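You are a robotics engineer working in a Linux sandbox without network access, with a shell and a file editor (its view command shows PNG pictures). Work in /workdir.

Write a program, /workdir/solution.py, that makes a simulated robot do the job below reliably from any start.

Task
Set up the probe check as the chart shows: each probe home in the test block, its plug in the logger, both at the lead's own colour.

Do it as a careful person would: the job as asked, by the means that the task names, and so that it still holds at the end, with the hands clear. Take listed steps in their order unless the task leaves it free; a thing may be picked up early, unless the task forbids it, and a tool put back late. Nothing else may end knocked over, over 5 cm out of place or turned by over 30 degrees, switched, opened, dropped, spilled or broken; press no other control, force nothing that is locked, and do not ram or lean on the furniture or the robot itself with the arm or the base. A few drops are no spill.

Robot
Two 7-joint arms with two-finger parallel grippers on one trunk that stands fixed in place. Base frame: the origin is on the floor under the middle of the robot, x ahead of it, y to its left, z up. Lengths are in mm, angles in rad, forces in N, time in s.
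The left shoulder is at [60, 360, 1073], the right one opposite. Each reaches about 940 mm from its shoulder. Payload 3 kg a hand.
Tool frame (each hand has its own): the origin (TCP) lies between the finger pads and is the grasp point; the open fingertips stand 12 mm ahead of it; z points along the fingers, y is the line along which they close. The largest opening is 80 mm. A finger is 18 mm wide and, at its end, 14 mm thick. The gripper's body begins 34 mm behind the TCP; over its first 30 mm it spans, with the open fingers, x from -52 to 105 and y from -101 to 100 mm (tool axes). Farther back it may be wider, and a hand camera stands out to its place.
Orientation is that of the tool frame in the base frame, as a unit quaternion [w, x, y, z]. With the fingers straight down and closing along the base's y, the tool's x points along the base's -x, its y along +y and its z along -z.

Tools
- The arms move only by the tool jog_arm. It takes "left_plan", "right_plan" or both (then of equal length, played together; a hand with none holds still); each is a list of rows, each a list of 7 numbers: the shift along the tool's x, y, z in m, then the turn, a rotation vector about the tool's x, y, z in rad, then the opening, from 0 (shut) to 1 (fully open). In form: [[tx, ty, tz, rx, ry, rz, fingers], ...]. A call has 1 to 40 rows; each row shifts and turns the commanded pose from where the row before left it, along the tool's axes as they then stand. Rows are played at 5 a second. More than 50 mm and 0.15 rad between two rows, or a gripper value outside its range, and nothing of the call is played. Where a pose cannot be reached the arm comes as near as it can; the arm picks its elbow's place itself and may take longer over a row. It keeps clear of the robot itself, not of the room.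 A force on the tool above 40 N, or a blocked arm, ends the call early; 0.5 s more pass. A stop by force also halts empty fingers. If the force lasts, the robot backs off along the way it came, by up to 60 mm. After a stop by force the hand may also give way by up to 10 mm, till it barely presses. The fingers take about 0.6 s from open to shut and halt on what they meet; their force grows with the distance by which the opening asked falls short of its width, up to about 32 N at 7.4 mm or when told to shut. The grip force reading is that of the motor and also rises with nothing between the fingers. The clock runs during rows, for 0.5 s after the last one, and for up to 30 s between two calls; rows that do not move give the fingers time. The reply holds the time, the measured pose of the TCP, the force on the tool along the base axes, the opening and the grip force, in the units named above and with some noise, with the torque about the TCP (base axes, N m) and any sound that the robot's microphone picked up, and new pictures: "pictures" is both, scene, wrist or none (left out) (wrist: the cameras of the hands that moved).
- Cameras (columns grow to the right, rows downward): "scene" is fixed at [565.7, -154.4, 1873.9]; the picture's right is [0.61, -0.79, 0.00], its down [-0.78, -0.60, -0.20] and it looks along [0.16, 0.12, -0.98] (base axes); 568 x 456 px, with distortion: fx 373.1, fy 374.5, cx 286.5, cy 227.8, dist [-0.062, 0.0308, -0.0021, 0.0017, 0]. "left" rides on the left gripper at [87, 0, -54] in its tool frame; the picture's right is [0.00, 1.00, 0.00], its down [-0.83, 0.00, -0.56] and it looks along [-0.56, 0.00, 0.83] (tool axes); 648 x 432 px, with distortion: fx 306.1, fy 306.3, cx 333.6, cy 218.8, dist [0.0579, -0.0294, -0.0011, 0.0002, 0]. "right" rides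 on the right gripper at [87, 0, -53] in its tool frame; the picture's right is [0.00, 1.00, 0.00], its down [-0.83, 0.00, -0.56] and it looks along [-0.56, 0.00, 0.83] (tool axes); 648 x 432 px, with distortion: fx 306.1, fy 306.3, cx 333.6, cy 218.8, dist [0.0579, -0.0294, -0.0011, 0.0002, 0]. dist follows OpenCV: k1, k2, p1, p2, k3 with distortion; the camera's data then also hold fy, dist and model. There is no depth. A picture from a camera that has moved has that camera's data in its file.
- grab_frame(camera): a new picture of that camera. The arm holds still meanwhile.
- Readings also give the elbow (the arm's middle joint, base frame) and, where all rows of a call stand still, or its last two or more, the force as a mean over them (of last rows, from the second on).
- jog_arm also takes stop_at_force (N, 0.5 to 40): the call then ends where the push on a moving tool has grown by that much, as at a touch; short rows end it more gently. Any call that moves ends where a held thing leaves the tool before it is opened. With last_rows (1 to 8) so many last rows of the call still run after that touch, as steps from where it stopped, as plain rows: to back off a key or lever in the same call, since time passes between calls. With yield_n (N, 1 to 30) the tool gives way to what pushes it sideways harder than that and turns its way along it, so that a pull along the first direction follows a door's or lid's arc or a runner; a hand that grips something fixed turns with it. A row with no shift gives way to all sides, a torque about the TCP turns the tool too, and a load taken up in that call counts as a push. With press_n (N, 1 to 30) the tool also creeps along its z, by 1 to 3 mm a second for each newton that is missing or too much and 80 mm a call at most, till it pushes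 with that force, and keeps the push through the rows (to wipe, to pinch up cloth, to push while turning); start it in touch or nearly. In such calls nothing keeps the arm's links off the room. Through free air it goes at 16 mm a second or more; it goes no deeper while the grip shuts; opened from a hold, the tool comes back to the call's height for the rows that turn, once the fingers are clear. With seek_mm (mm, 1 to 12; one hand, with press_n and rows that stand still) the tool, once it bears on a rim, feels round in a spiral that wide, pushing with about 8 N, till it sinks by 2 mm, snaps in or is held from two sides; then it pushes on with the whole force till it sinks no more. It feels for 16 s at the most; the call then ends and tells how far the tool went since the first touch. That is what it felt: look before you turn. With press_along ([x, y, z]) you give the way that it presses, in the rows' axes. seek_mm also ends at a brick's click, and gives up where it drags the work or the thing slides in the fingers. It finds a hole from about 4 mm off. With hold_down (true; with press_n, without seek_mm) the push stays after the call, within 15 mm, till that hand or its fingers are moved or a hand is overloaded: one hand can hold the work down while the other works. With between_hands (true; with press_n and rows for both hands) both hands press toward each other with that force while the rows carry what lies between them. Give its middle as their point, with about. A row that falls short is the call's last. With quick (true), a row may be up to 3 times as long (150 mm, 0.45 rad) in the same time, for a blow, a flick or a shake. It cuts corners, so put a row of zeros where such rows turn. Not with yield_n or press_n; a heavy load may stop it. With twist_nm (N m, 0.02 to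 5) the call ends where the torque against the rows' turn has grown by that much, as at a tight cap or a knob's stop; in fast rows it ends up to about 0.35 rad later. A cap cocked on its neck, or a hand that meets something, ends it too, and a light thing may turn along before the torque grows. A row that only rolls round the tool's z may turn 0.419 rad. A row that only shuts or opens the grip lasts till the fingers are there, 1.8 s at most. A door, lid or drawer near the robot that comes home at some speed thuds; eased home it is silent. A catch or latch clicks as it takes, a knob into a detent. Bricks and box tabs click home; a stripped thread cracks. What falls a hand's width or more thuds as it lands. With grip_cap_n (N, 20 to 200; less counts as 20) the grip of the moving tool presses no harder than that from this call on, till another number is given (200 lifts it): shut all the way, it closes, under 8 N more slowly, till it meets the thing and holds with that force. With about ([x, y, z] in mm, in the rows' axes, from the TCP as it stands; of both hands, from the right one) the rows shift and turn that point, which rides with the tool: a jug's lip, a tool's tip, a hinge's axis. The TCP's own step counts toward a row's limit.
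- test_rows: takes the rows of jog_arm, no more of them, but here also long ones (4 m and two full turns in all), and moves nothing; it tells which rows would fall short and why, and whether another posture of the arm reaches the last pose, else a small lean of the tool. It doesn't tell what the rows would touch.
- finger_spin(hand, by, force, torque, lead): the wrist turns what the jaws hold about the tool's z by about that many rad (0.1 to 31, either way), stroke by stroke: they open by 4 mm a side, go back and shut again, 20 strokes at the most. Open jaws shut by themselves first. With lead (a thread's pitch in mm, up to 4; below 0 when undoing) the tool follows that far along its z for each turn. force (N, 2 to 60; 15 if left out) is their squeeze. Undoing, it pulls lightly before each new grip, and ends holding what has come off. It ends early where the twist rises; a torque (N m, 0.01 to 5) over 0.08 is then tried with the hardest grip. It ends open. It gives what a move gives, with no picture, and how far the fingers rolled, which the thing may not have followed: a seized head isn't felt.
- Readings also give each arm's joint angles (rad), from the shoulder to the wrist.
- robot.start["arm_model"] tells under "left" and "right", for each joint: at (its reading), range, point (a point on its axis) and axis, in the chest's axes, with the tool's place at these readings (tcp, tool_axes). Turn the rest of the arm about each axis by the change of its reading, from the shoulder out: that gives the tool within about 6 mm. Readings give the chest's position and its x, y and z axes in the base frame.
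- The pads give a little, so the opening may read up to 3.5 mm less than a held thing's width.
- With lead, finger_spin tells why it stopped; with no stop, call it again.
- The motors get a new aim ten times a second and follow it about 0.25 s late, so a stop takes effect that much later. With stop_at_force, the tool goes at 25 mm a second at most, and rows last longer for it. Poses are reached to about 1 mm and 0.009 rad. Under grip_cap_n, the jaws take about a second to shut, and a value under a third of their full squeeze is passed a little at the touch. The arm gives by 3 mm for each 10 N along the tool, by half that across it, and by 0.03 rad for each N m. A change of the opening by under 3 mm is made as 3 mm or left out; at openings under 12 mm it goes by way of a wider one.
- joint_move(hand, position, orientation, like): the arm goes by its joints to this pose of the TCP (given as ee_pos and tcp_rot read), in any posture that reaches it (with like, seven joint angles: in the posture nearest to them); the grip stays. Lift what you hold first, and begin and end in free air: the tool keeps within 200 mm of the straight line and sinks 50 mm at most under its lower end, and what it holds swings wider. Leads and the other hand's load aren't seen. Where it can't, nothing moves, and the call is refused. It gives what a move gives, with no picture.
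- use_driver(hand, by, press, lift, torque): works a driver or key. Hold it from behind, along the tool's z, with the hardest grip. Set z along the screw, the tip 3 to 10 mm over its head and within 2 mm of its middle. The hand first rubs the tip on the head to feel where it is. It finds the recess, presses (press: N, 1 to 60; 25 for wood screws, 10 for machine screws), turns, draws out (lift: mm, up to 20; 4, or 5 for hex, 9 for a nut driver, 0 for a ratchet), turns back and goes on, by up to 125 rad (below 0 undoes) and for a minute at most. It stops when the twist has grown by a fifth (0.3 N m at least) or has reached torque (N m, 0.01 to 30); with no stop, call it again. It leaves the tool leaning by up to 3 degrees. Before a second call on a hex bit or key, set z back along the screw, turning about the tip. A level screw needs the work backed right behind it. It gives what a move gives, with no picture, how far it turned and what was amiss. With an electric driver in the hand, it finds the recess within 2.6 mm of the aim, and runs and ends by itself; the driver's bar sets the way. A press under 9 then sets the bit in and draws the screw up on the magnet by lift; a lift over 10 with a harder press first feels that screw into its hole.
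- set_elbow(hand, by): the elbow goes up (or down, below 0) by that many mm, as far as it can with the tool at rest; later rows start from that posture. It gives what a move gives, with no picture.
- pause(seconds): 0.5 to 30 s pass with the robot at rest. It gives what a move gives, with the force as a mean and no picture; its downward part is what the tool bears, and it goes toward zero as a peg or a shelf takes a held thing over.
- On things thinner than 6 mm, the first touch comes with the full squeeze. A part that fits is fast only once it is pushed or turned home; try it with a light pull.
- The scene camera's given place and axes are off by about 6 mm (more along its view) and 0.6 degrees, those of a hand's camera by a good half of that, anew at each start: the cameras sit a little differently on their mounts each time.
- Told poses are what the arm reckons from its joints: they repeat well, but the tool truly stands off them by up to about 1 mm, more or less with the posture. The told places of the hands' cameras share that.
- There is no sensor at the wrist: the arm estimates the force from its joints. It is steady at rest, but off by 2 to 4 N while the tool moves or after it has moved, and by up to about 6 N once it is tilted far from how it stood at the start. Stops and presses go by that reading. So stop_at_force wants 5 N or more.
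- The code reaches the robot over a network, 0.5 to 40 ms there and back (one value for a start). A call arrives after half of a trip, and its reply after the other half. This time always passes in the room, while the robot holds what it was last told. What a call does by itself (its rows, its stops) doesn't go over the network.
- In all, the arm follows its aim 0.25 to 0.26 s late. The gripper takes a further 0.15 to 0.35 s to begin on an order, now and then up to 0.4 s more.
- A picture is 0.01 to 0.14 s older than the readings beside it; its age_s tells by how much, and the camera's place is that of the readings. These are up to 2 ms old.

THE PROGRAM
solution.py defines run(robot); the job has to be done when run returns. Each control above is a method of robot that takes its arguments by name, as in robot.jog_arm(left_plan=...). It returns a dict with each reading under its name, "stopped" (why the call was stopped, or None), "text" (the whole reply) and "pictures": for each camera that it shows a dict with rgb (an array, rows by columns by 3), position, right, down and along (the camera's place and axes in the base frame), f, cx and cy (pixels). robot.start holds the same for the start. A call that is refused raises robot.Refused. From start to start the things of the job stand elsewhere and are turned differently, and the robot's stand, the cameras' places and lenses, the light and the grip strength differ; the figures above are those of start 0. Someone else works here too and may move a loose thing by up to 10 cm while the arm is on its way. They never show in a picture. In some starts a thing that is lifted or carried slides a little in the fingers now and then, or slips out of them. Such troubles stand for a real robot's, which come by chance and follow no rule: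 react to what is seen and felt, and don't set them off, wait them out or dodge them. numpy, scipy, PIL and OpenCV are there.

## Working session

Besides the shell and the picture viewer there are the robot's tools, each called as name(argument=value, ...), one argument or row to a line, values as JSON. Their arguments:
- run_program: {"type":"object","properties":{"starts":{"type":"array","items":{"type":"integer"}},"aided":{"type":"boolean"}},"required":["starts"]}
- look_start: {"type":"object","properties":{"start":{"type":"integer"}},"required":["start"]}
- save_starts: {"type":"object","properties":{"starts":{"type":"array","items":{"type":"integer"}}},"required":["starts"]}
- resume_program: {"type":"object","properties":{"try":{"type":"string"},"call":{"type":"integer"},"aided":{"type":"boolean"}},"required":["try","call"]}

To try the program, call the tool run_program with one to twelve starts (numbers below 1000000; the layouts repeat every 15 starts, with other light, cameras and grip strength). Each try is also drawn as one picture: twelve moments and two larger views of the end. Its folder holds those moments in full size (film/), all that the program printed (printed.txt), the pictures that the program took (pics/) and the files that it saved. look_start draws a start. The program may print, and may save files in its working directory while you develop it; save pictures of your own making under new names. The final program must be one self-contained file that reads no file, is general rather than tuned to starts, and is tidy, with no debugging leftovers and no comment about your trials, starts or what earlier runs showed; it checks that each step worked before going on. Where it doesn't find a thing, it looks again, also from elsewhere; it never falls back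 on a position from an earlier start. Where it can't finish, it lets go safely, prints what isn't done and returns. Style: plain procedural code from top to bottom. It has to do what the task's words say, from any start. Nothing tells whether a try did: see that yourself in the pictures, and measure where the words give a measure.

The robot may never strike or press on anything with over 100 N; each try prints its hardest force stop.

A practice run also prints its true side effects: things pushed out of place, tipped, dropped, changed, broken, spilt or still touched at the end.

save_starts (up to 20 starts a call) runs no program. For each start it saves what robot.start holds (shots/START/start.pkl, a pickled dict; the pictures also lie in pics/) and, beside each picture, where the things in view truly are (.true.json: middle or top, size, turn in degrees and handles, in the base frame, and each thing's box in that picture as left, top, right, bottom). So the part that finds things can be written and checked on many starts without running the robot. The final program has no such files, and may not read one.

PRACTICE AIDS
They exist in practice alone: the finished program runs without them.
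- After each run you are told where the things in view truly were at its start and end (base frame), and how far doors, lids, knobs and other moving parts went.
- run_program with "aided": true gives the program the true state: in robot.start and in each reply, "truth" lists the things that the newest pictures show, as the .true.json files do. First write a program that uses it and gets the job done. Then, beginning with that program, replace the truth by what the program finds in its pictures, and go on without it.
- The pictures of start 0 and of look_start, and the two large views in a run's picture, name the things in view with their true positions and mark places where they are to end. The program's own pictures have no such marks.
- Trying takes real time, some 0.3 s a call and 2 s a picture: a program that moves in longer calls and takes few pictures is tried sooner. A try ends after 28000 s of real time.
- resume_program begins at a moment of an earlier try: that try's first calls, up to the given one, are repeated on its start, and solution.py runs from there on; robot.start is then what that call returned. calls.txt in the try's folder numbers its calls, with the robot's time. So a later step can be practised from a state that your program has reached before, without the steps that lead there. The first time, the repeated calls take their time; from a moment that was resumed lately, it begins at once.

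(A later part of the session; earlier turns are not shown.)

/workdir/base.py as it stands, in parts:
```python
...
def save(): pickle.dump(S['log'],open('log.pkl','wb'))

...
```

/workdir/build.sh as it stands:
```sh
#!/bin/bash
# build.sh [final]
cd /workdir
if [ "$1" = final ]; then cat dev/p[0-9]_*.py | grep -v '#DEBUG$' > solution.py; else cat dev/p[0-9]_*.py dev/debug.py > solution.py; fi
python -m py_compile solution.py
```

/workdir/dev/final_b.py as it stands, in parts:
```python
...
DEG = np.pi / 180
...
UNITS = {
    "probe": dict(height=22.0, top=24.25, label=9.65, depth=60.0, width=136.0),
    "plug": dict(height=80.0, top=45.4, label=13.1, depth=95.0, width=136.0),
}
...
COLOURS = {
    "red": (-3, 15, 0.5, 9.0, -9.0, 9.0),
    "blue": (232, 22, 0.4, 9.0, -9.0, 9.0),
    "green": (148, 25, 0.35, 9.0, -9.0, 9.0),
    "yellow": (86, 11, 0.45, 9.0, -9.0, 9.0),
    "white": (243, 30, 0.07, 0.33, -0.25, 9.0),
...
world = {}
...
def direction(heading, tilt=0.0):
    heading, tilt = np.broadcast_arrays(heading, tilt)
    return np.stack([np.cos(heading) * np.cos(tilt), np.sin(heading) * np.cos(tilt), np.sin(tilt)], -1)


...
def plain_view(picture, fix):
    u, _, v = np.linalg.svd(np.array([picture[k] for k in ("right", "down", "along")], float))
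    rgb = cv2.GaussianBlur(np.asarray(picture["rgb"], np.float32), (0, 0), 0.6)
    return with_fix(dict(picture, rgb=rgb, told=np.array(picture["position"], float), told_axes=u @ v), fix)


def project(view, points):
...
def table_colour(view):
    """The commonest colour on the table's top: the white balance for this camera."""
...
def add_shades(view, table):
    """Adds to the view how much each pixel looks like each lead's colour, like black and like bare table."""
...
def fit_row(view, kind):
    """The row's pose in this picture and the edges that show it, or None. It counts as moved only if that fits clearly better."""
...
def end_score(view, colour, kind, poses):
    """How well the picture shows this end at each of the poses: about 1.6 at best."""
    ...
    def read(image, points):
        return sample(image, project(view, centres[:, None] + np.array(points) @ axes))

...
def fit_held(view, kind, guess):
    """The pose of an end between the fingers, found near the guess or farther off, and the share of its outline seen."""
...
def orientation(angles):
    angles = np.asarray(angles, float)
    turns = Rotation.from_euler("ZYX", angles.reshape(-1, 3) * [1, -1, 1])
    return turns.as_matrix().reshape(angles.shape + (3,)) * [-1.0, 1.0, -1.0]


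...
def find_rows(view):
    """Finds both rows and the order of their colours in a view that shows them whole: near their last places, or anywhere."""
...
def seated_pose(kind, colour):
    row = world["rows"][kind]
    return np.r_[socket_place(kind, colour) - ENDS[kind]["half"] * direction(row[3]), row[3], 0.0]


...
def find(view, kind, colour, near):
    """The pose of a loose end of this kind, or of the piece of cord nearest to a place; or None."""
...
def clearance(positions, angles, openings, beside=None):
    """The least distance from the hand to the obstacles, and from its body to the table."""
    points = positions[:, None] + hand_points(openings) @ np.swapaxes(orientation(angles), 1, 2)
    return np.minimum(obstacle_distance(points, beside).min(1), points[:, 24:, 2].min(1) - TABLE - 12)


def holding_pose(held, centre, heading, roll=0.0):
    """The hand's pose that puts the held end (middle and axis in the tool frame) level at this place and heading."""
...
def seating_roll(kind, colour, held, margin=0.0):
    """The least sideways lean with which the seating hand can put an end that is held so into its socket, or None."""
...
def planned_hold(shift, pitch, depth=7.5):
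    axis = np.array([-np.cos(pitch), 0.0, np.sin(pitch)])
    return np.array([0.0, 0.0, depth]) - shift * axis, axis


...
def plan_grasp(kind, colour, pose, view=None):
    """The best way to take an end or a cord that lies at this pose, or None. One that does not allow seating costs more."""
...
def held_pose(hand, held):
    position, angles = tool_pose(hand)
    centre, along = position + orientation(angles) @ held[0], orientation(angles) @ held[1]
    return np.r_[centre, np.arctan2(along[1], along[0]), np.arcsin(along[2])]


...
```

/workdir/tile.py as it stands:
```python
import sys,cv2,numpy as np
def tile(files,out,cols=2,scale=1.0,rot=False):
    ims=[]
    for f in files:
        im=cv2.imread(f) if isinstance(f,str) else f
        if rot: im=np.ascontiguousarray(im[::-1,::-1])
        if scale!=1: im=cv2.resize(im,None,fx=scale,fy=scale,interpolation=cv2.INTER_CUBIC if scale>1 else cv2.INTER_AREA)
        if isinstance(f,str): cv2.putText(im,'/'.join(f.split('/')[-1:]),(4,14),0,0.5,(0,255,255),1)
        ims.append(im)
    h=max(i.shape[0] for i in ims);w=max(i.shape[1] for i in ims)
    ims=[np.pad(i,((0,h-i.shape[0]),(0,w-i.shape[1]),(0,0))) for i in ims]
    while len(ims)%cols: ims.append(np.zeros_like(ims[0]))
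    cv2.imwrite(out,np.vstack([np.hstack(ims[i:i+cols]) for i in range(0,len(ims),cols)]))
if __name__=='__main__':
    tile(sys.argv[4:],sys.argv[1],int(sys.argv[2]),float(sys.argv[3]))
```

View /workdir/runs/033_start130/film.png

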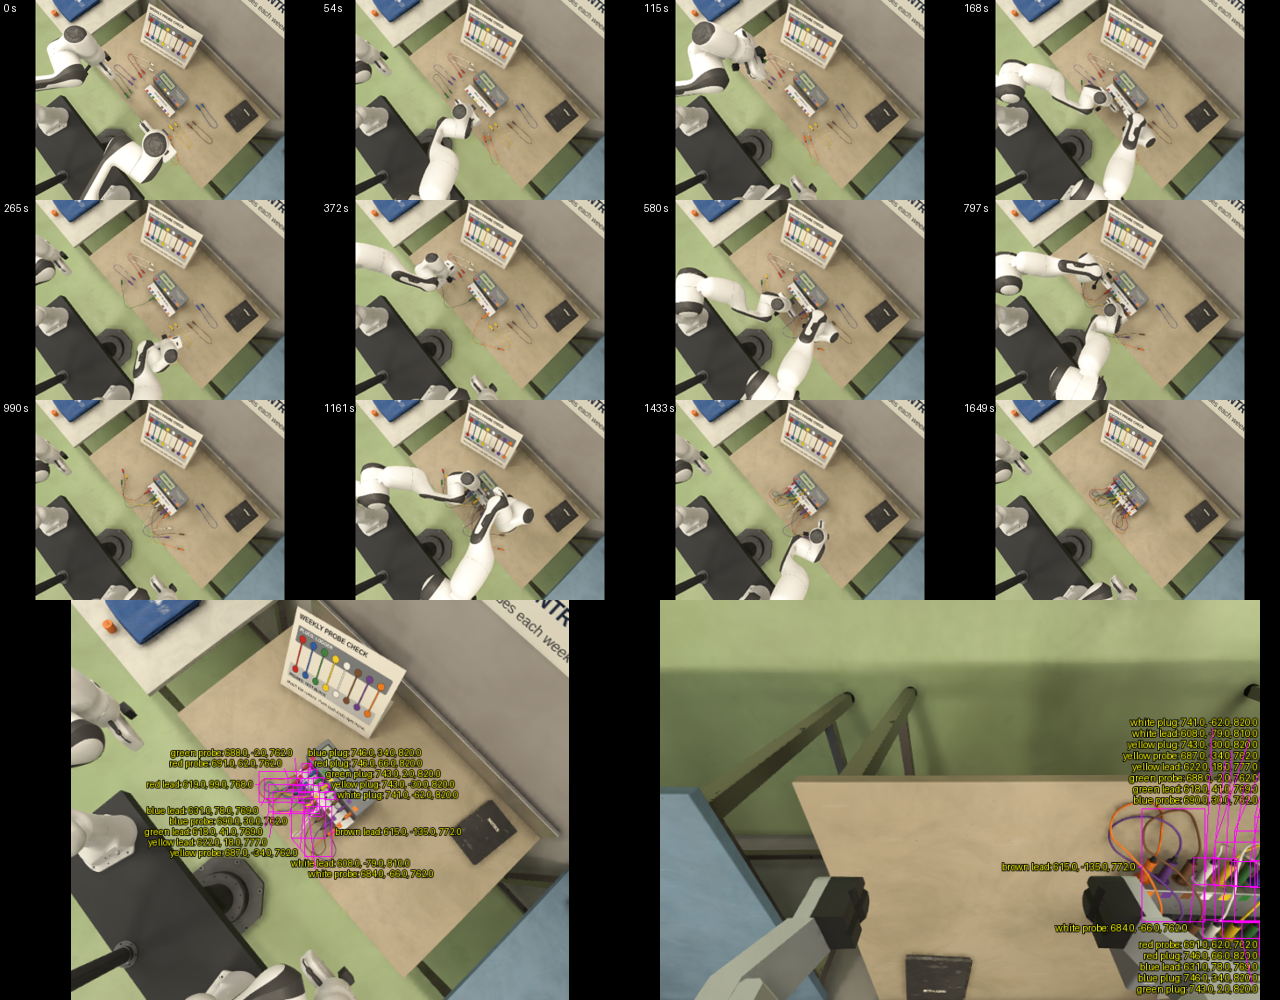

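View /workdir/runs/033_start125/film.png

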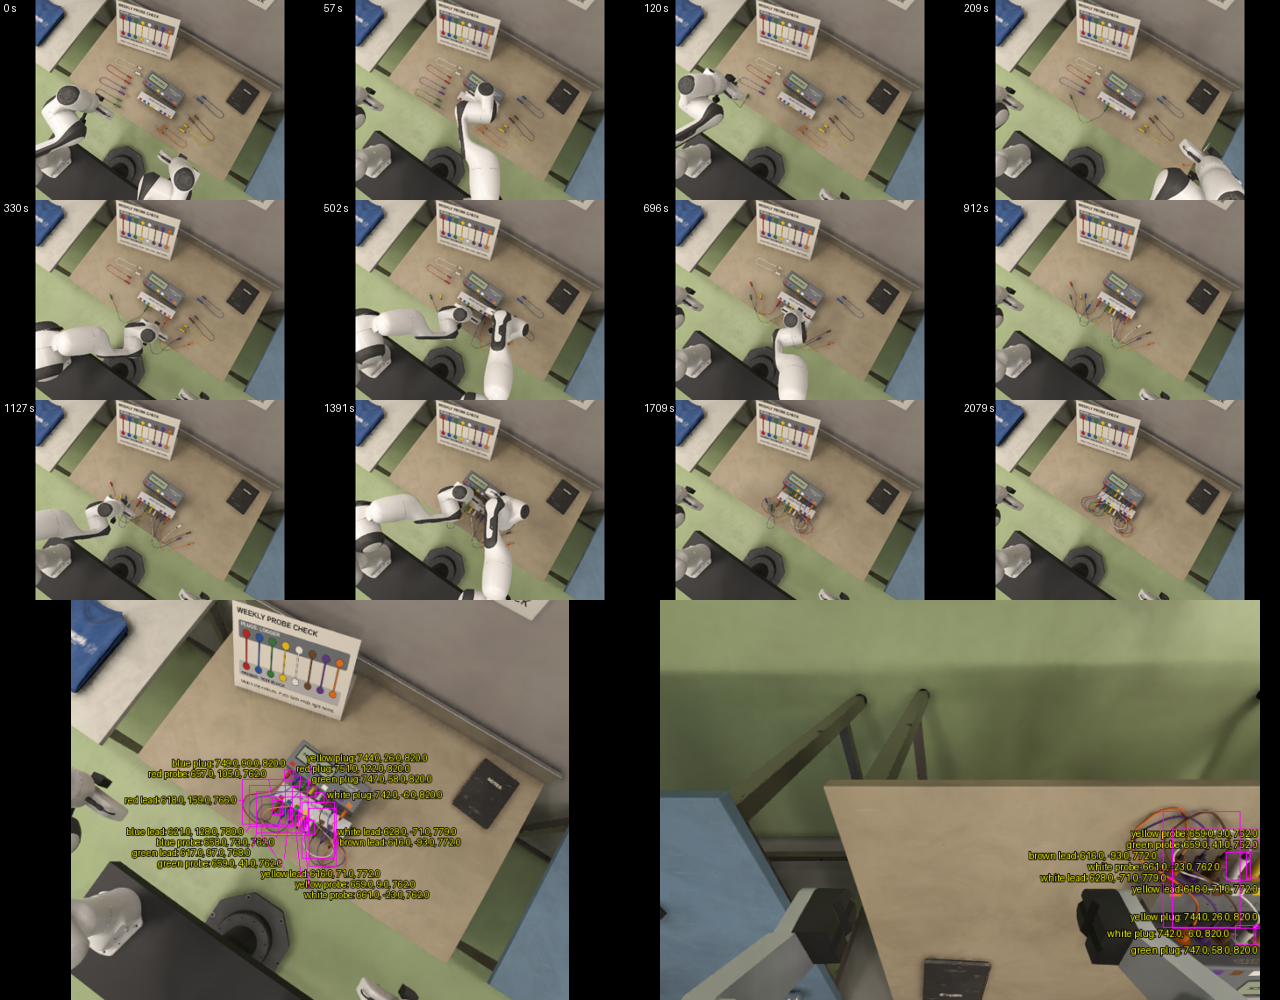

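```bash
cd /workdir && cat runs/033_start130/pics/001_left.json | head -c 700; echo; ls runs/033_start130/pics | tail -12; cat > dev/t_final.py <<'EOF'
import json,glob,sys,numpy as np,cv2
from PIL import Image
exec(open('dev/final_b.py').read())
np.set_printoptions(precision=1,suppress=True,linewidth=200)
def load(f,table=None):
    d=json.load(open(f[:-4]+'.json')); d['rgb']=np.array(Image.open(f).convert('RGB'))
    v=plain_view(d,np.zeros(6)); t=table_colour(v) if table is None else table
    return add_shades(v,t),t
if __name__=='__main__':
  for run in sys.argv[1:]:
    fs=sorted(f for f in glob.glob(run+'/pics/*.png') if not f.split('/')[-1].startswith('000'))
    world.update(rows={},home=[],ends={})
    first=[f for f in fs if 'left' in f][0]
    v,tl=load(first); assert find_rows(v)
    for k in UNITS: world['rows'][k]=fit_row(v,k)[0]
    a=dict(world['rows'])
    last=[f for f in fs if 'left' in f][-2]
    v,_=load(last,tl); out=[]
    for k in UNITS:
        fit=fit_row(v,k); out.append((k,None if not fit else (fit[0]-a[k])*[1,1,1,57.3]))
    print(run,a['probe'],out)
EOF
python dev/t_final.py runs/033_*
```

```text
710_right.json
710_right.png
720_right.json
720_right.png
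722_left.json
722_left.png
723_left.json
723_left.png
725_right.json
725_right.png
726_right.json
726_right.png
runs/033_start121 [671.6   1.6 762.    0. ] [('probe', array([ 0.4, -0.3,  0.3,  0.1])), ('plug', array([-0. , -0.2,  0.2, -0.2]))]
runs/033_start122 [672.6  -3.3 761.4   0. ] [('probe', array([ 0.9,  0.4, -1.2, -0.1])), ('plug', array([-0.6,  0.2, -0.4,  0.1]))]
runs/033_start123 [662.2  90.1 763.   -0. ] [('probe', None), ('plug', None)]
runs/033_start124 [660.9 -19.7 762.3   0.1] [('probe', None), ('plug', None)]
runs/033_start125 [663.4  -9.6 762.5   0. ] [('probe', array([0.5, 0.5, 1.8, 0. ])), ('plug', array([-0.4,  0.6,  1.3,  0.1]))]
runs/033_start126 [689.4 -66.1 762.5  -0. ] [('probe', array([ 2.6, -0.1,  2.6,  0.7])), ('plug', array([ 0.1, -0. ,  0.1,  0. ]))]
runs/033_start127 [671.3  84.4 761.4   0. ] [('probe', array([-0.1,  1. ,  0.1, -0.1])), ('plug', array([-0.6,  1.1, -0.1,  0. ]))]
runs/033_start130 [672.9 -50.4 762.2   0. ] [('probe', array([16.7,  0.7,  0.3, -0.7])), ('plug', array([-1.4,  0.2,  0.3, -0.7]))]
runs/033_start131 [670.1 -10.  763.1   0. ] [('probe', array([ 1.1,  0.8,  1.5, -0.1])), ('plug', array([ 0.6,  0.6,  0.4, -0.1]))]
runs/033_start133 [ 658.7 -108.5  762.2   -0.1] [('probe', array([ 0.5, -0.2,  0.1,  0.1])), ('plug', array([-0.3,  0.2,  0. ,  0. ]))]
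runs/033_start134 [680.   39.6 762.   -0. ] [('probe', array([ 2. , -0.6,  0.4,  0.7])), ('plug', array([ 0.9,  0. ,  0.2, -0. ]))]
runs/033_start135 [662.  -14.  761.9   0. ] [('probe', array([0.5, 0. , 0.1, 0. ])), ('plug', array([-0.3,  0. ,  0. , -0. ]))]cat: runs/033_start130/pics/001_left.json: No such file or directory
```

```bash
cd /workdir && fs=""; for r in runs/033_*; do fs="$fs $(ls $r/pics/*_right.png | tail -2 | head -1)"; done; python tile.py pics/b.png 3 0.8 $fs; echo $fs
```

```text
runs/033_start121/pics/661_right.png runs/033_start122/pics/650_right.png runs/033_start123/pics/669_right.png runs/033_start124/pics/648_right.png runs/033_start125/pics/796_right.png runs/033_start126/pics/655_right.png runs/033_start127/pics/643_right.png runs/033_start130/pics/725_right.png runs/033_start131/pics/625_right.png runs/033_start133/pics/646_right.png runs/033_start134/pics/666_right.png runs/033_start135/pics/705_right.png
```

View /workdir/pics/b.png

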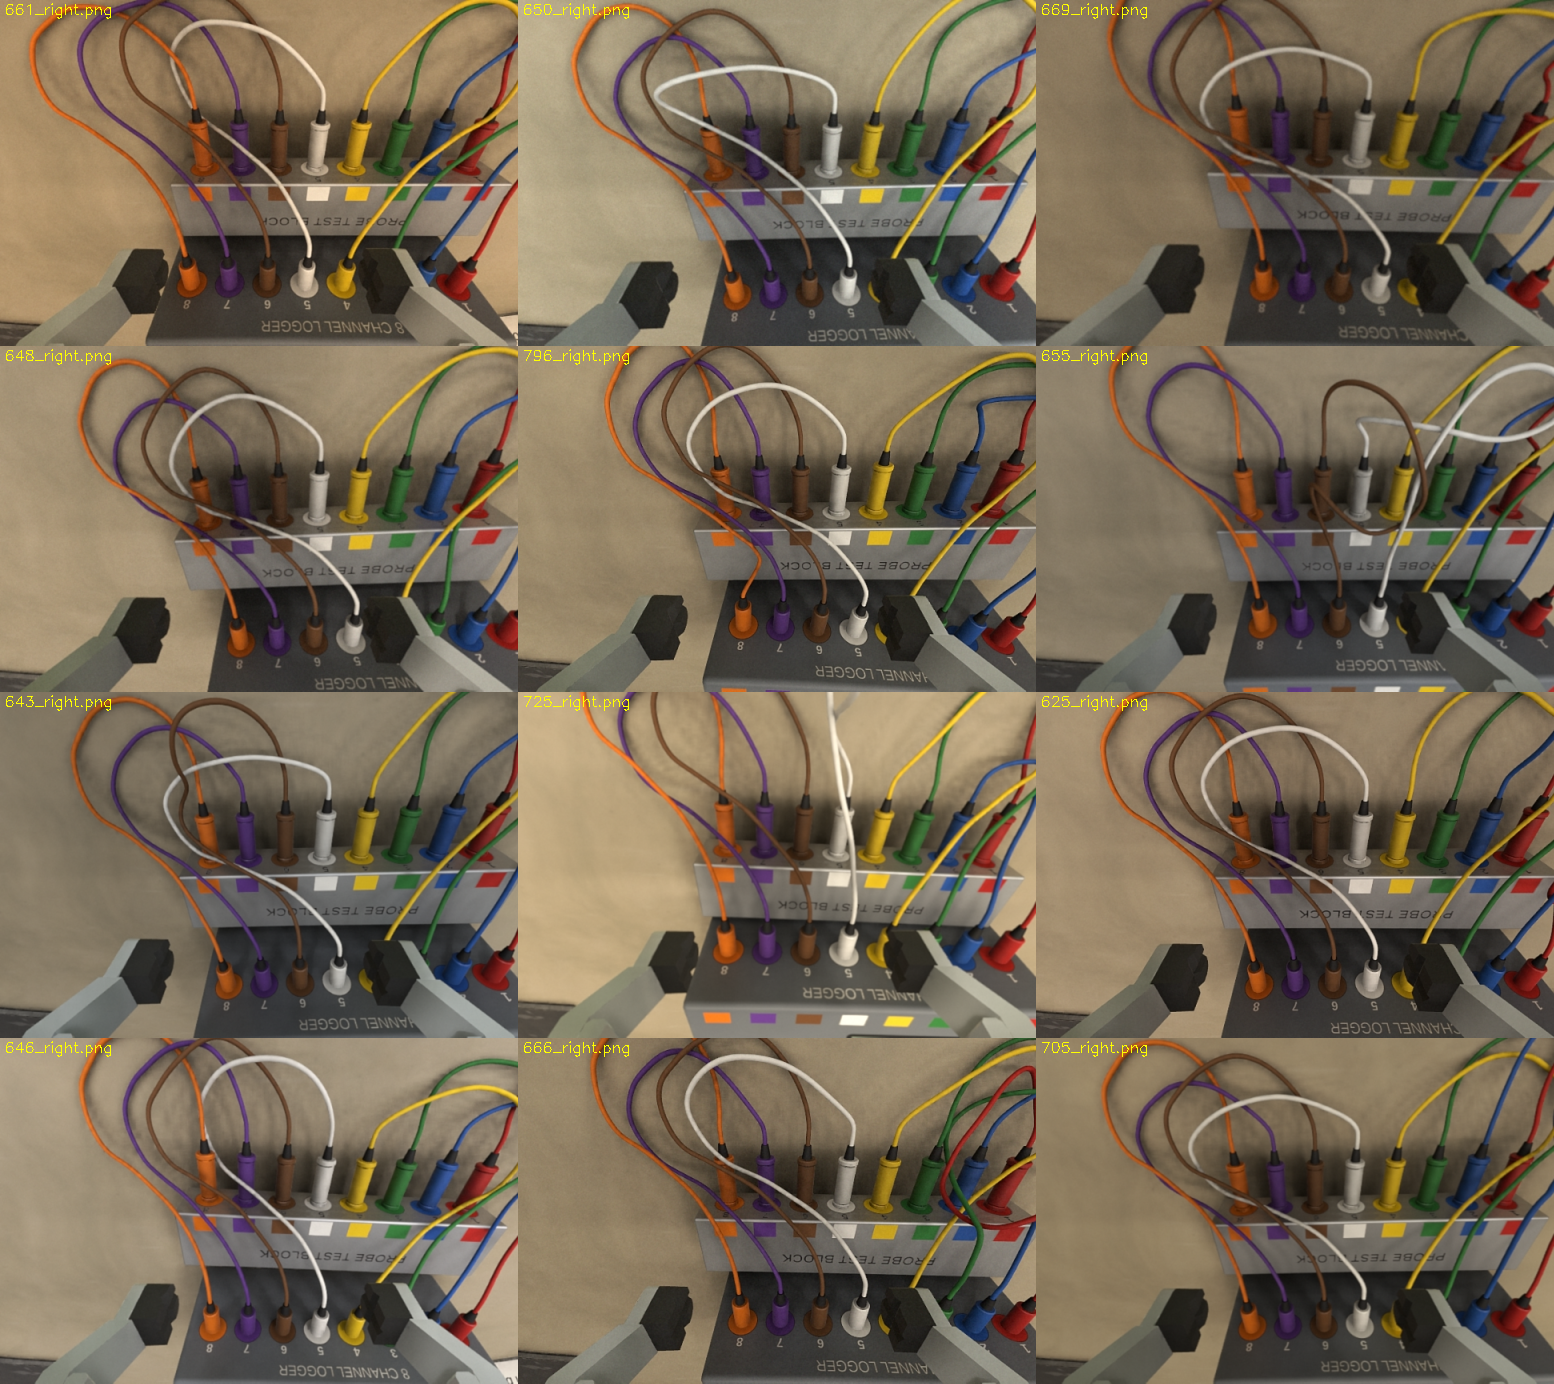

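```bash
cd /workdir && python - <<'EOF'
import json,glob
for f in sorted(glob.glob('runs/033_start125/pics/*.json'))[:2]+sorted(glob.glob('runs/033_start125/pics/*.json'))[100:101]:
    d=json.load(open(f)); print(f,{k:v for k,v in d.items() if k in('t','age_s','position')}, list(d))
EOF
sed -n '365,372p' runs/033_start125/calls.txt; ls runs/033_start125/pics | grep png | awk -F_ '$1>385 && $1<530' | tr '\n' ' '
```

```text
runs/033_start125/pics/000_left.json {'position': [416.0, 193.1, 1140.6], 'age_s': 0.041} ['position', 'right', 'down', 'along', 'f', 'cx', 'cy', 'fy', 'dist', 'model', 'age_s']
runs/033_start125/pics/000_right.json {'position': [397.6, -272.1, 1095.2], 'age_s': 0.035} ['position', 'right', 'down', 'along', 'f', 'cx', 'cy', 'fy', 'dist', 'model', 'age_s']
runs/033_start125/pics/429_left.json {'position': [494.5, 168.0, 849.6], 'age_s': 0.027} ['position', 'right', 'down', 'along', 'f', 'cx', 'cy', 'fy', 'dist', 'model', 'age_s']
365 993.5 s jog_arm
366 997.8 s jog_arm
367 1003.6 s jog_arm
368 1005.5 s jog_arm
369 1007.4 s jog_arm
370 1008.7 s jog_arm
371 1013.2 s jog_arm
372 1017.4 s jog_arm
389_left.png 394_left.png 395_left.png 400_left.png 405_left.png 407_left.png 412_left.png 417_left.png 418_left.png 423_left.png 429_left.png 430_left.png 434_left.png 437_left.png 442_left.png 448_left.png 449_left.png 454_left.png 459_left.png 460_left.png 465_left.png 471_left.png 472_left.png 477_left.png 482_left.png 483_left.png 488_left.png 494_left.png 495_left.png 500_left.png 501_left.png 506_left.png 507_left.png 511_left.png 513_left.png 516_left.png 526_left.png 527_left.png 528_left.png 
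```

```bash
cd /workdir && p=runs/033_start125/pics; python tile.py pics/b.png 4 0.6 $p/{389,394,395,400,405,407,412,417,418,423,429,430,434,437,442,448,449,454,459,460}_left.png
```

```text
(no output)
```

View /workdir/pics/b.png

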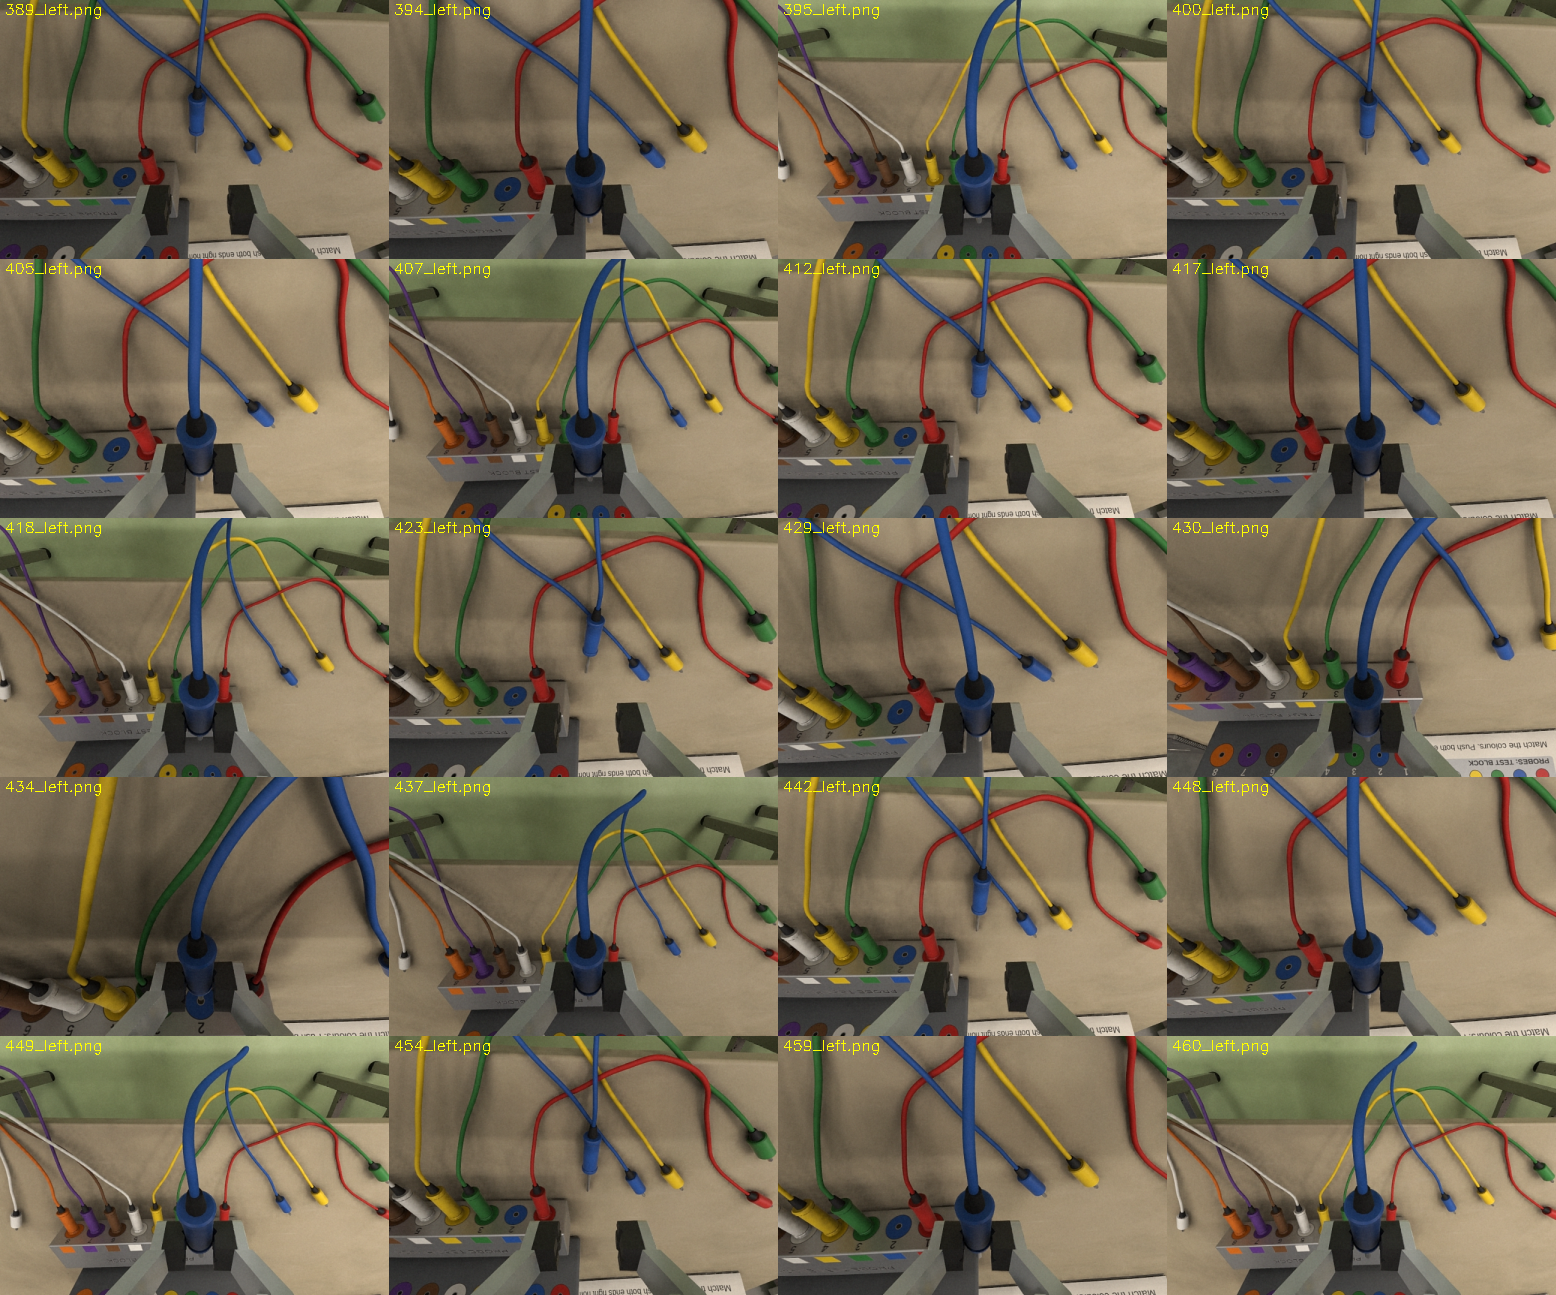

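```bash
cd /workdir && cat > dev/t_125.py <<'EOF'
import json,glob,sys,numpy as np,cv2
src=open('dev/t_final.py').read().split("if __name__")[0]; exec(src)
np.set_printoptions(precision=2,suppress=True,linewidth=200)
run='runs/033_start125'
fs=sorted(f for f in glob.glob(run+'/pics/*left.png') if not f.split('/')[-1].startswith('000'))
world.update(rows={},home=[('probe',c) for c in COLOURS if c!='blue'],ends={},wall=np.full(750,1100.))
v,tl=load(fs[0]); find_rows(v)
for k in UNITS: world['rows'][k]=fit_row(v,k)[0]
d0=json.load(open(run+'/pics/000_left.json'))
A0=np.array([d0[k] for k in('right','down','along')]); R0=orientation((0,0,0)); M=A0@R0  # camera axes in tool
def pose(v):
    R=np.linalg.inv(v['told_axes'])@M; R=R  # tool axes as columns
    u,_,w=np.linalg.svd(R); R=u@w
    ang=Rotation.from_matrix(R*[-1.,1.,-1.]).as_euler('ZYX')*[1,-1,1]
    return v['told']-R@np.array([87,0,-54.]),ang
for n in sys.argv[1:]:
    v,_=load(f'{run}/pics/{n}_left.png',tl); p,a=pose(v)
    globals()['tool_pose']=lambda h:(p,a)
    held=planned_hold(1.0,a[1]); 
    ps,share=fit_held(v,'probe',held_pose('left',held))
    seen=(ps[:3]-p)@orientation(a),direction(ps[3],ps[4])@orientation(a)
    seat=seated_pose('probe','blue'); pos,an=holding_pose(seen,seat[:3],seat[3],0)
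    print(n,p,a/DEG,'hold',seen[0],'pitch',round(np.arcsin(seen[1][2])/DEG,1),'share',round(share,2),'roll',seating_roll('probe','blue',seen),'room',clearance(pos[None],an[None],[18.],'probe'))
EOF
python dev/t_125.py 389 394 395 405 407 417 418 429 430 434 437 448 449 459 460 471 472 482 483 494 495; ls runs/033_start125/pics | grep png | awk -F_ '$1>690' | tr '\n' ' '
```

```text
389 [568.14 154.08 838.35] [ 1.61 11.93  0.07] hold [ 1.59 -0.35  6.1 ] pitch 9.4 share 0.31 roll 0.0 room [8.86]
394 [589.37 153.14 815.62] [-1.73 11.97  0.16] hold [ 1.86 -0.51  8.16] pitch 14.3 share 0.38 roll 0.0 room [9.62]
395 [542.86  70.05 893.63] [ 0.09 -0.04 -0.09] hold [16.4  -1.01  2.21] pitch 17.2 share 0.88 roll None room [-6.44]
405 [590.74 154.9  814.4 ] [-1.8  11.78 -0.08] hold [16.62 -1.01  1.76] pitch 18.4 share 0.77 roll None room [-6.86]
407 [542.57  70.55 892.71] [0.09 0.07 0.13] hold [16.44 -1.    1.78] pitch 18.1 share 0.86 roll None room [-6.63]
417 [590.17 154.84 813.73] [-2.52 12.22  0.2 ] hold [15.79 -0.64  1.75] pitch 18.9 share 0.78 roll None room [-5.6]
418 [543.05  70.34 893.25] [-0.12 -0.36  0.14] hold [15.83 -0.63  1.58] pitch 18.6 share 0.78 roll None room [-5.65]
429 [590.07 157.62 814.34] [-6.29 11.68  0.16] hold [15.1  -1.04  1.84] pitch 18.4 share 0.89 roll None room [-5.33]
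430 [582.68  71.74 836.16] [ 0.13 18.59 -0.19] hold [ 1.78 -0.61  8.43] pitch 22.3 share 0.48 roll 0.0 room [9.75]
434 [597.44  71.76 771.07] [ 0.16 19.    0.09] hold [15.19 -0.9   1.47] pitch 17.9 share 0.77 roll None room [-5.42]
437 [515.59  67.97 893.48] [ 0.25 -0.54 -0.01] hold [15.15 -0.89  1.69] pitch 18.2 share 0.85 roll None room [-5.22]
448 [590.59 155.69 816.13] [-4.85 11.98  0.26] hold [ 3.97  0.46 23.55] pitch 39.6 share 0.46 roll None room [8.77]
449 [515.06  68.98 892.09] [ 0.03  0.06 -0.18] hold [ 0.63 -0.31 13.97] pitch 8.4 share 0.49 roll 0.0 room [11.62]
459 [589.86 154.75 814.69] [-3.71 12.07 -0.11] hold [16.72 -0.93  1.95] pitch 18.3 share 0.86 roll None room [-6.88]
460 [514.71  68.56 892.52] [-0.09  0.01  0.21] hold [16.84 -0.99  1.72] pitch 18.0 share 0.86 roll None room [-6.93]
471 [589.27 155.71 813.94] [-3.6  12.04  0.06] hold [16.29 -0.91  1.63] pitch 19.3 share 0.82 roll None room [-6.52]
472 [515.44  68.03 893.58] [ 0.3  -0.27 -0.03] hold [16.23 -0.92  1.55] pitch 18.9 share 0.86 roll None room [-6.43]
482 [589.15 153.64 814.22] [-4.56 12.03  0.12] hold [17.46 -0.87  1.81] pitch 18.7 share 0.82 roll None room [-7.45]
483 [514.46  68.55 892.88] [-0.1  -0.15 -0.1 ] hold [17.52 -0.88  1.64] pitch 18.3 share 0.88 roll None room [-7.49]
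494 [589.38 153.14 813.84] [-0.62 11.92  0.3 ] hold [ 1.37 -1.35  8.24] pitch 14.5 share 0.35 roll 0.0 room [9.51]
495 [515.37  69.42 892.8 ] [-0.28 -0.13 -0.27] hold [10.28 -0.91 19.15] pitch 39.9 share 0.35 roll None room [8.99]
691_left.png 692_left.png 694_right.png 695_right.png 697_left.png 698_left.png 703_left.png 708_left.png 709_left.png 718_left.png 719_left.png 729_left.png 730_left.png 736_left.png 741_left.png 745_left.png 746_left.png 749_left.png 765_left.png 766_left.png 767_left.png 772_left.png 773_left.png 778_left.png 779_left.png 782_left.png 792_left.png 793_left.png 794_left.png 796_right.png 797_right.png 
```

```bash
cd /workdir && cat >> dev/t_125.py <<'EOF'
from PIL import ImageDraw
ims=[]
for n in ('389','400','412','423','442','454'):
    v,_=load(f'{run}/pics/{n}_left.png',tl); p,a=pose(v)
    e=find(v,'probe','blue',None); pl=plan_grasp('probe','blue',e,v)
    print(n,e,end_score(v,'blue','probe',e[None]),pl['position'],pl['angles']/DEG,(pl['grip']-e[:3])@direction(e[3]),pl['cost'])
    im=Image.open(f'{run}/pics/{n}_left.png').convert('RGB'); c=project(v,e[:3]); box=(int(c[0])-70,int(c[1])-90,int(c[0])+70,int(c[1])+90)
    im=im.crop(box).resize((420,540),Image.BICUBIC); d=ImageDraw.Draw(im)
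    for s in (-21.3,0,21.3,60.4):
        for k in (-7.3,7.3):
            q=(project(v,e[:3]+s*direction(e[3])+k*direction(e[3]+np.pi/2))-box[:2])*3; d.ellipse([q[0]-3,q[1]-3,q[0]+3,q[1]+3],fill='yellow')
    ims.append(np.array(im))
Image.fromarray(np.vstack([np.hstack(ims[:3]),np.hstack(ims[3:])])).save('pics/b.png')
EOF
python dev/t_125.py
```

```text
389 [585.04 151.37 747.3   -0.03   0.  ] [1.53] [588.48 151.26 754.61] [-1.79 12.    0.  ] 5.000000000000047 1.2514106035232544
400 [587.2  152.65 747.3   -0.04   0.  ] [1.52] [590.64 152.52 754.61] [-2.06 12.    0.  ] 5.000000000000035 1.6167173385620117
412 [587.26 153.19 747.3   -0.04   0.  ] [1.49] [590.7  153.06 754.61] [-2.21 12.    0.  ] 5.000000000000029 2.2532912492752075
423 [586.77 155.42 747.3   -0.11   0.  ] [1.52] [590.2  155.03 754.61] [-6.44 12.    0.  ] 5.000000000000016 2.8030600547790527
442 [586.97 154.12 747.3   -0.07   0.  ] [1.47] [590.41 153.88 754.61] [-3.95 12.    0.  ] 5.00000000000001 2.0435112714767456
454 [586.54 153.19 747.3   -0.06   0.  ] [1.54] [589.98 152.97 754.61] [-3.66 12.    0.  ] 4.999999999999965 1.7620713710784912
```

View /workdir/pics/b.png

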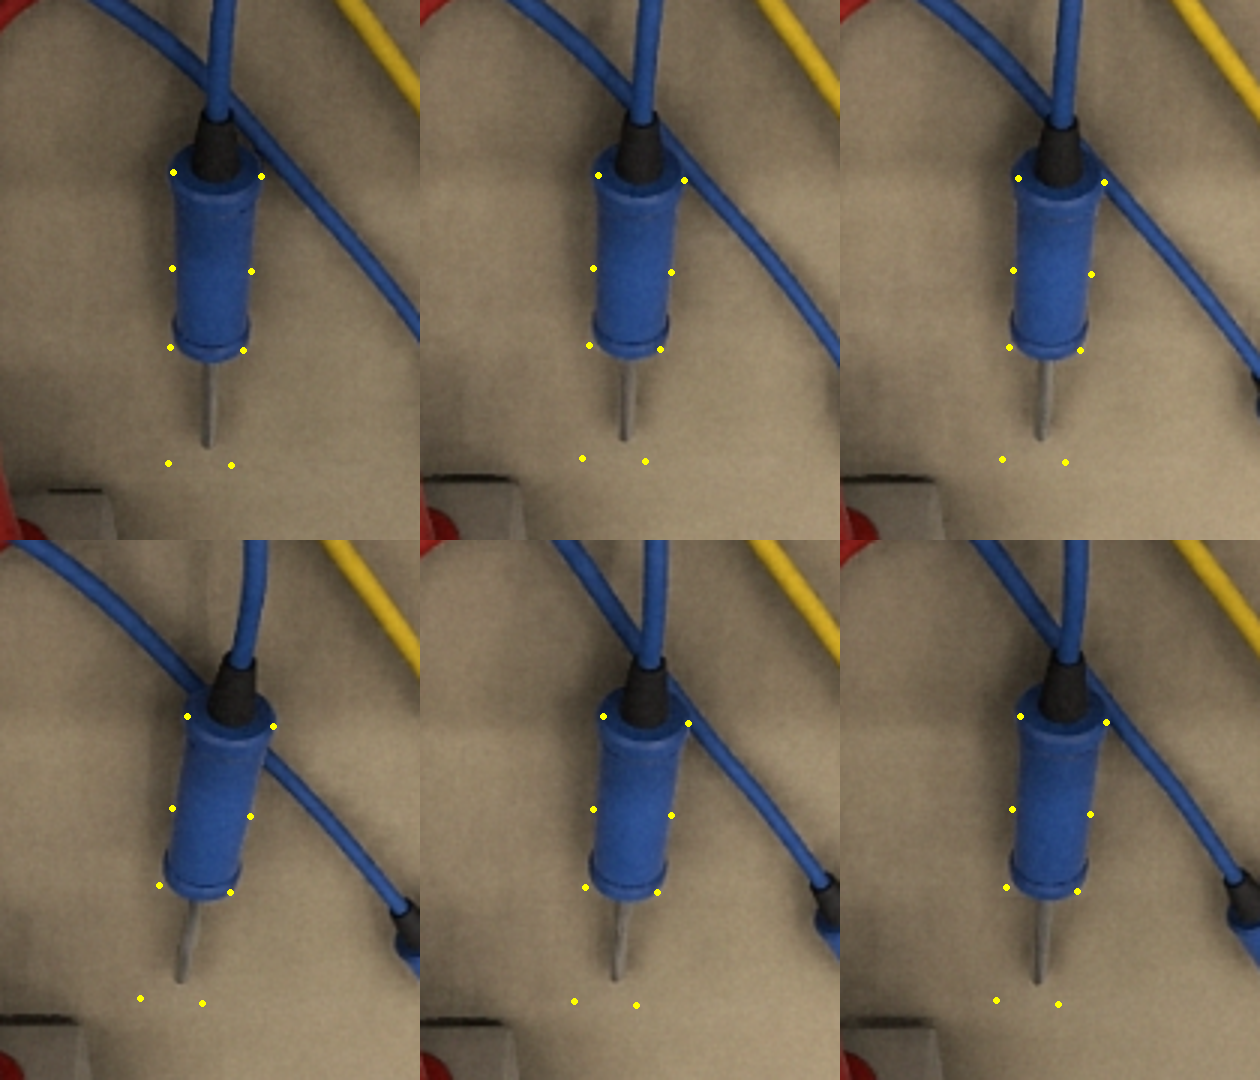

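```bash
cd /workdir && python - <<'EOF'
import json,glob,numpy as np
out=[]
for f in sorted(glob.glob('runs/033_start130/pics/*t.json')):
    d=json.load(open(f)); n=f.split('/')[-1][:5]; p=np.round(d['position']).astype(int)
    if 20<int(n[:3])<480 and p[2]<860: out.append(f"{n}:{p[0]},{p[1]},{p[2]}")
print(' '.join(out))
EOF
```

```text
039_l:547,242,849 052_l:500,-4,806 053_l:508,-4,805 057_l:522,-4,807 075_l:552,0,807 079_l:513,3,809 080_l:516,5,810 081_l:520,4,810 085_l:534,3,810 106_l:565,7,811 109_l:524,14,811 110_l:530,15,810 113_l:545,13,808 141_r:510,-364,848 152_r:501,-142,808 153_r:510,-142,806 156_r:523,-144,807 175_r:538,-146,859 185_l:619,298,848 204_r:485,-44,849 210_r:506,-112,807 211_r:513,-113,808 214_r:527,-114,809 231_r:543,-116,859 241_r:630,-344,848 260_l:496,8,848 265_l:517,-17,807 266_l:520,-16,805 267_l:523,-17,805 271_l:538,-19,804 296_l:734,296,849 306_l:527,78,810 307_l:534,78,809 310_l:549,76,809 336_r:748,-425,849 346_r:509,-79,805 347_r:517,-79,804 350_r:531,-81,804 368_r:562,-87,804 370_r:556,-86,803 374_r:518,-85,808 375_r:520,-86,804 376_r:524,-86,805 379_r:537,-88,805 407_l:782,268,849 425_r:498,-137,848 431_r:523,-57,806 432_r:531,-56,806 435_r:544,-57,807 451_r:556,-59,859 461_r:838,-368,840 479_l:507,148,849
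```

```bash
cd /workdir && p=runs/033_start130/pics; python tile.py pics/b.png 4 0.6 $p/{052,053,057,075,079,081,085,106,109,110,113}_left.png $p/{350,368,370,376,379}_right.png; sed -n '44,100p' runs/033_start130/calls.txt | awk '{printf "%s:%s ",$1,$2}'
```

```text
44:150.8 45:151.9 46:153.1 47:155.1 48:156.0 49:157.0 50:159.0 51:159.9 52:160.8 53:161.8 54:162.7 55:163.8 56:164.9 57:168.3 58:170.8 59:172.9 60:175.1 61:178.6 62:181.0 63:182.0 64:183.7 65:186.2 66:187.3 67:188.4 68:189.6 69:190.7 70:191.8 71:192.8 72:193.7 73:194.6 74:196.5 75:197.5 76:198.4 77:199.3 78:201.3 79:202.2 80:203.2 81:204.1 82:205.0 83:206.2 84:209.5 85:210.8 86:213.6 87:216.4 88:217.3 89:219.1 90:221.8 91:223.0 92:224.1 93:225.3 94:226.4 95:227.5 96:228.5 97:229.4 98:230.3 99:231.3 100:232.2 
```

View /workdir/pics/b.png

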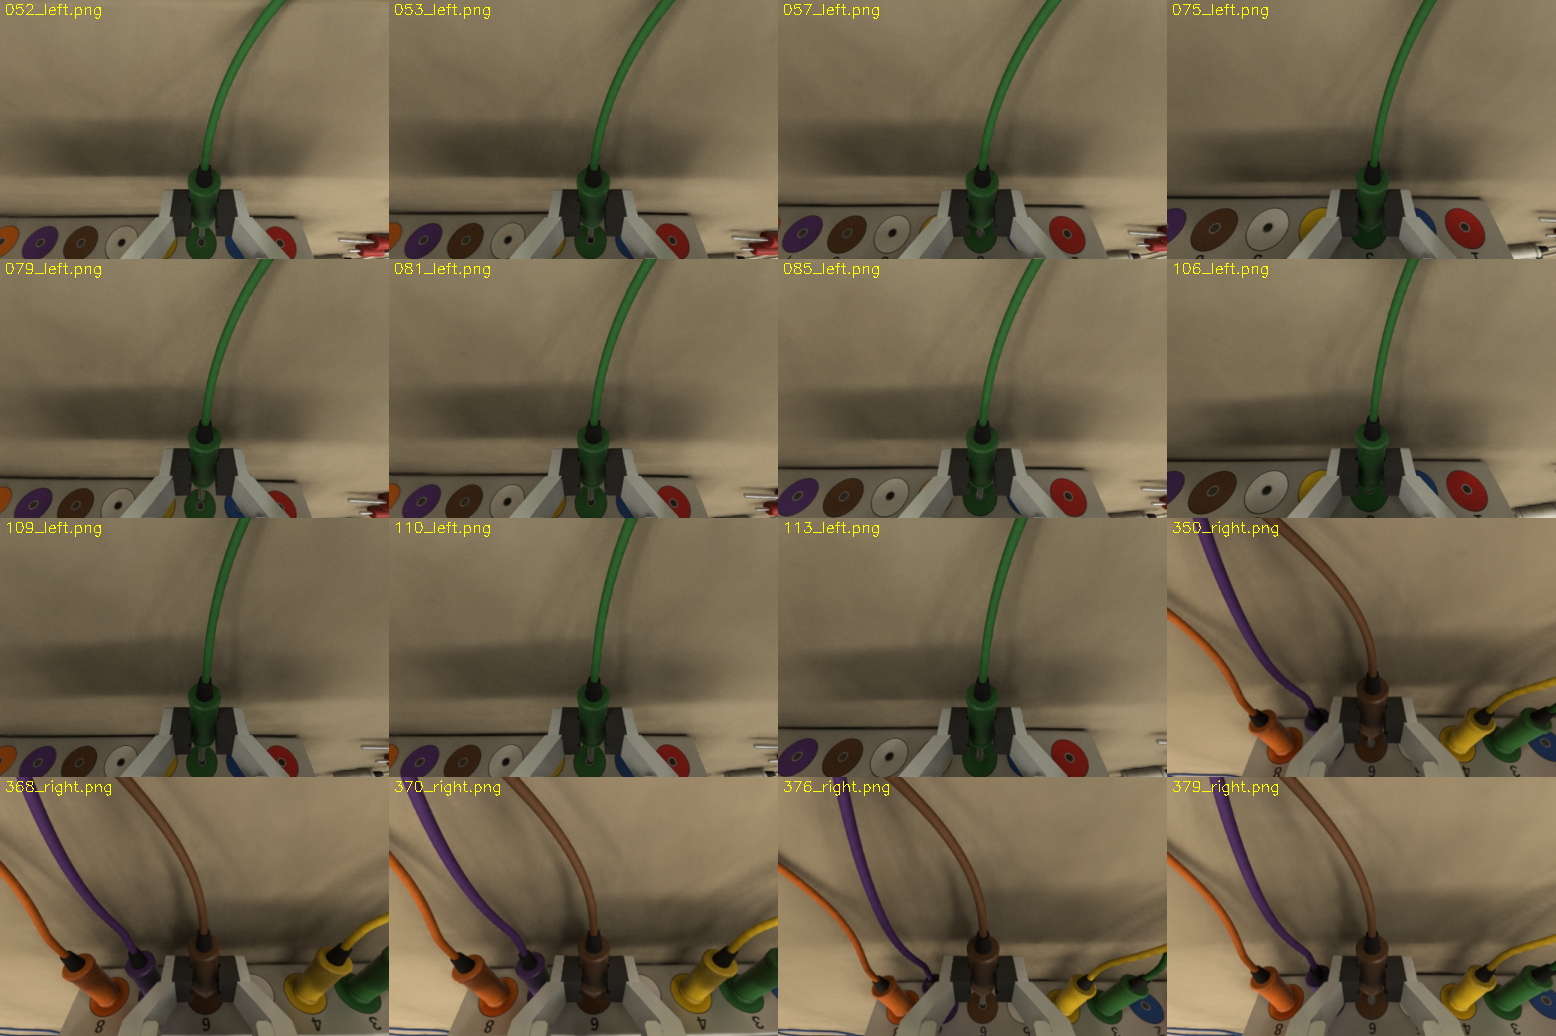

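```bash
cd /workdir && sed -i 's/^CAP = .*/CAP = 330/' dev/debug.py && ./build.sh
```

```text
(no output)
```

run_program(
  starts=[130],
  aided=true,
)

```text
start 130: the program crashed; ended at 345 s after 108 calls; force stops 0; side effects: none; picture: runs/034_start130/film.png
truly, at the start (base frame, mm): red lead middle [755.0, 314.0, 744.0]; red probe middle [719.0, 185.0, 747.0], turned 170.0 degrees; red plug middle [759.0, 202.0, 746.0], turned 179.0 degrees; blue lead middle [887.0, -389.0, 743.0]; blue probe middle [883.0, -256.0, 747.0], turned 174.0 degrees; blue plug middle [919.0, -281.0, 746.0], turned -6.0 degrees; green lead middle [571.0, 260.0, 743.0]; green probe middle [542.0, 129.0, 747.0], turned 176.0 degrees; green plug middle [585.0, 147.0, 746.0], turned -4.0 degrees; yellow lead middle [651.0, -363.0, 743.0]; yellow probe middle [637.0, -230.0, 747.0], turned 178.0 degrees; yellow plug middle [674.0, -252.0, 746.0], turned -2.0 degrees; white lead middle [794.0, 298.0, 743.0]; white probe middle [819.0, 164.0, 747.0], turned -160.0 degrees; white plug middle [850.0, 202.0, 746.0], turned 14.0 degrees; brown lead middle [771.0, -441.0, 743.0]
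truly, at the end (base frame, mm): red lead middle [755.0, 314.0, 744.0]; red probe middle [719.0, 185.0, 747.0], turned 170.0 degrees; red plug middle [759.0, 202.0, 746.0], turned 179.0 degrees; blue lead middle [887.0, -389.0, 743.0]; blue probe middle [883.0, -256.0, 747.0], turned 174.0 degrees; blue plug middle [919.0, -281.0, 746.0], turned -6.0 degrees; green lead middle [530.0, 96.0, 743.0]; green probe middle [664.0, -2.0, 762.0], turned -91.0 degrees; green plug middle [581.0, 254.0, 747.0], turned 144.0 degrees; yellow lead middle [525.0, 36.0, 747.0]; yellow probe middle [663.0, -34.0, 762.0], turned 90.0 degrees; yellow plug middle [601.0, 161.0, 747.0], turned 133.0 degrees; white lead middle [794.0, 298.0, 743.0]; white probe middle [819.0, 164.0, 747.0], turned -160.0 degrees; white plug middle [850.0, 202.0, 746.0], turned 14.0 degrees; brown lead middle [771.0, -441.0, 743.0]
cap
```

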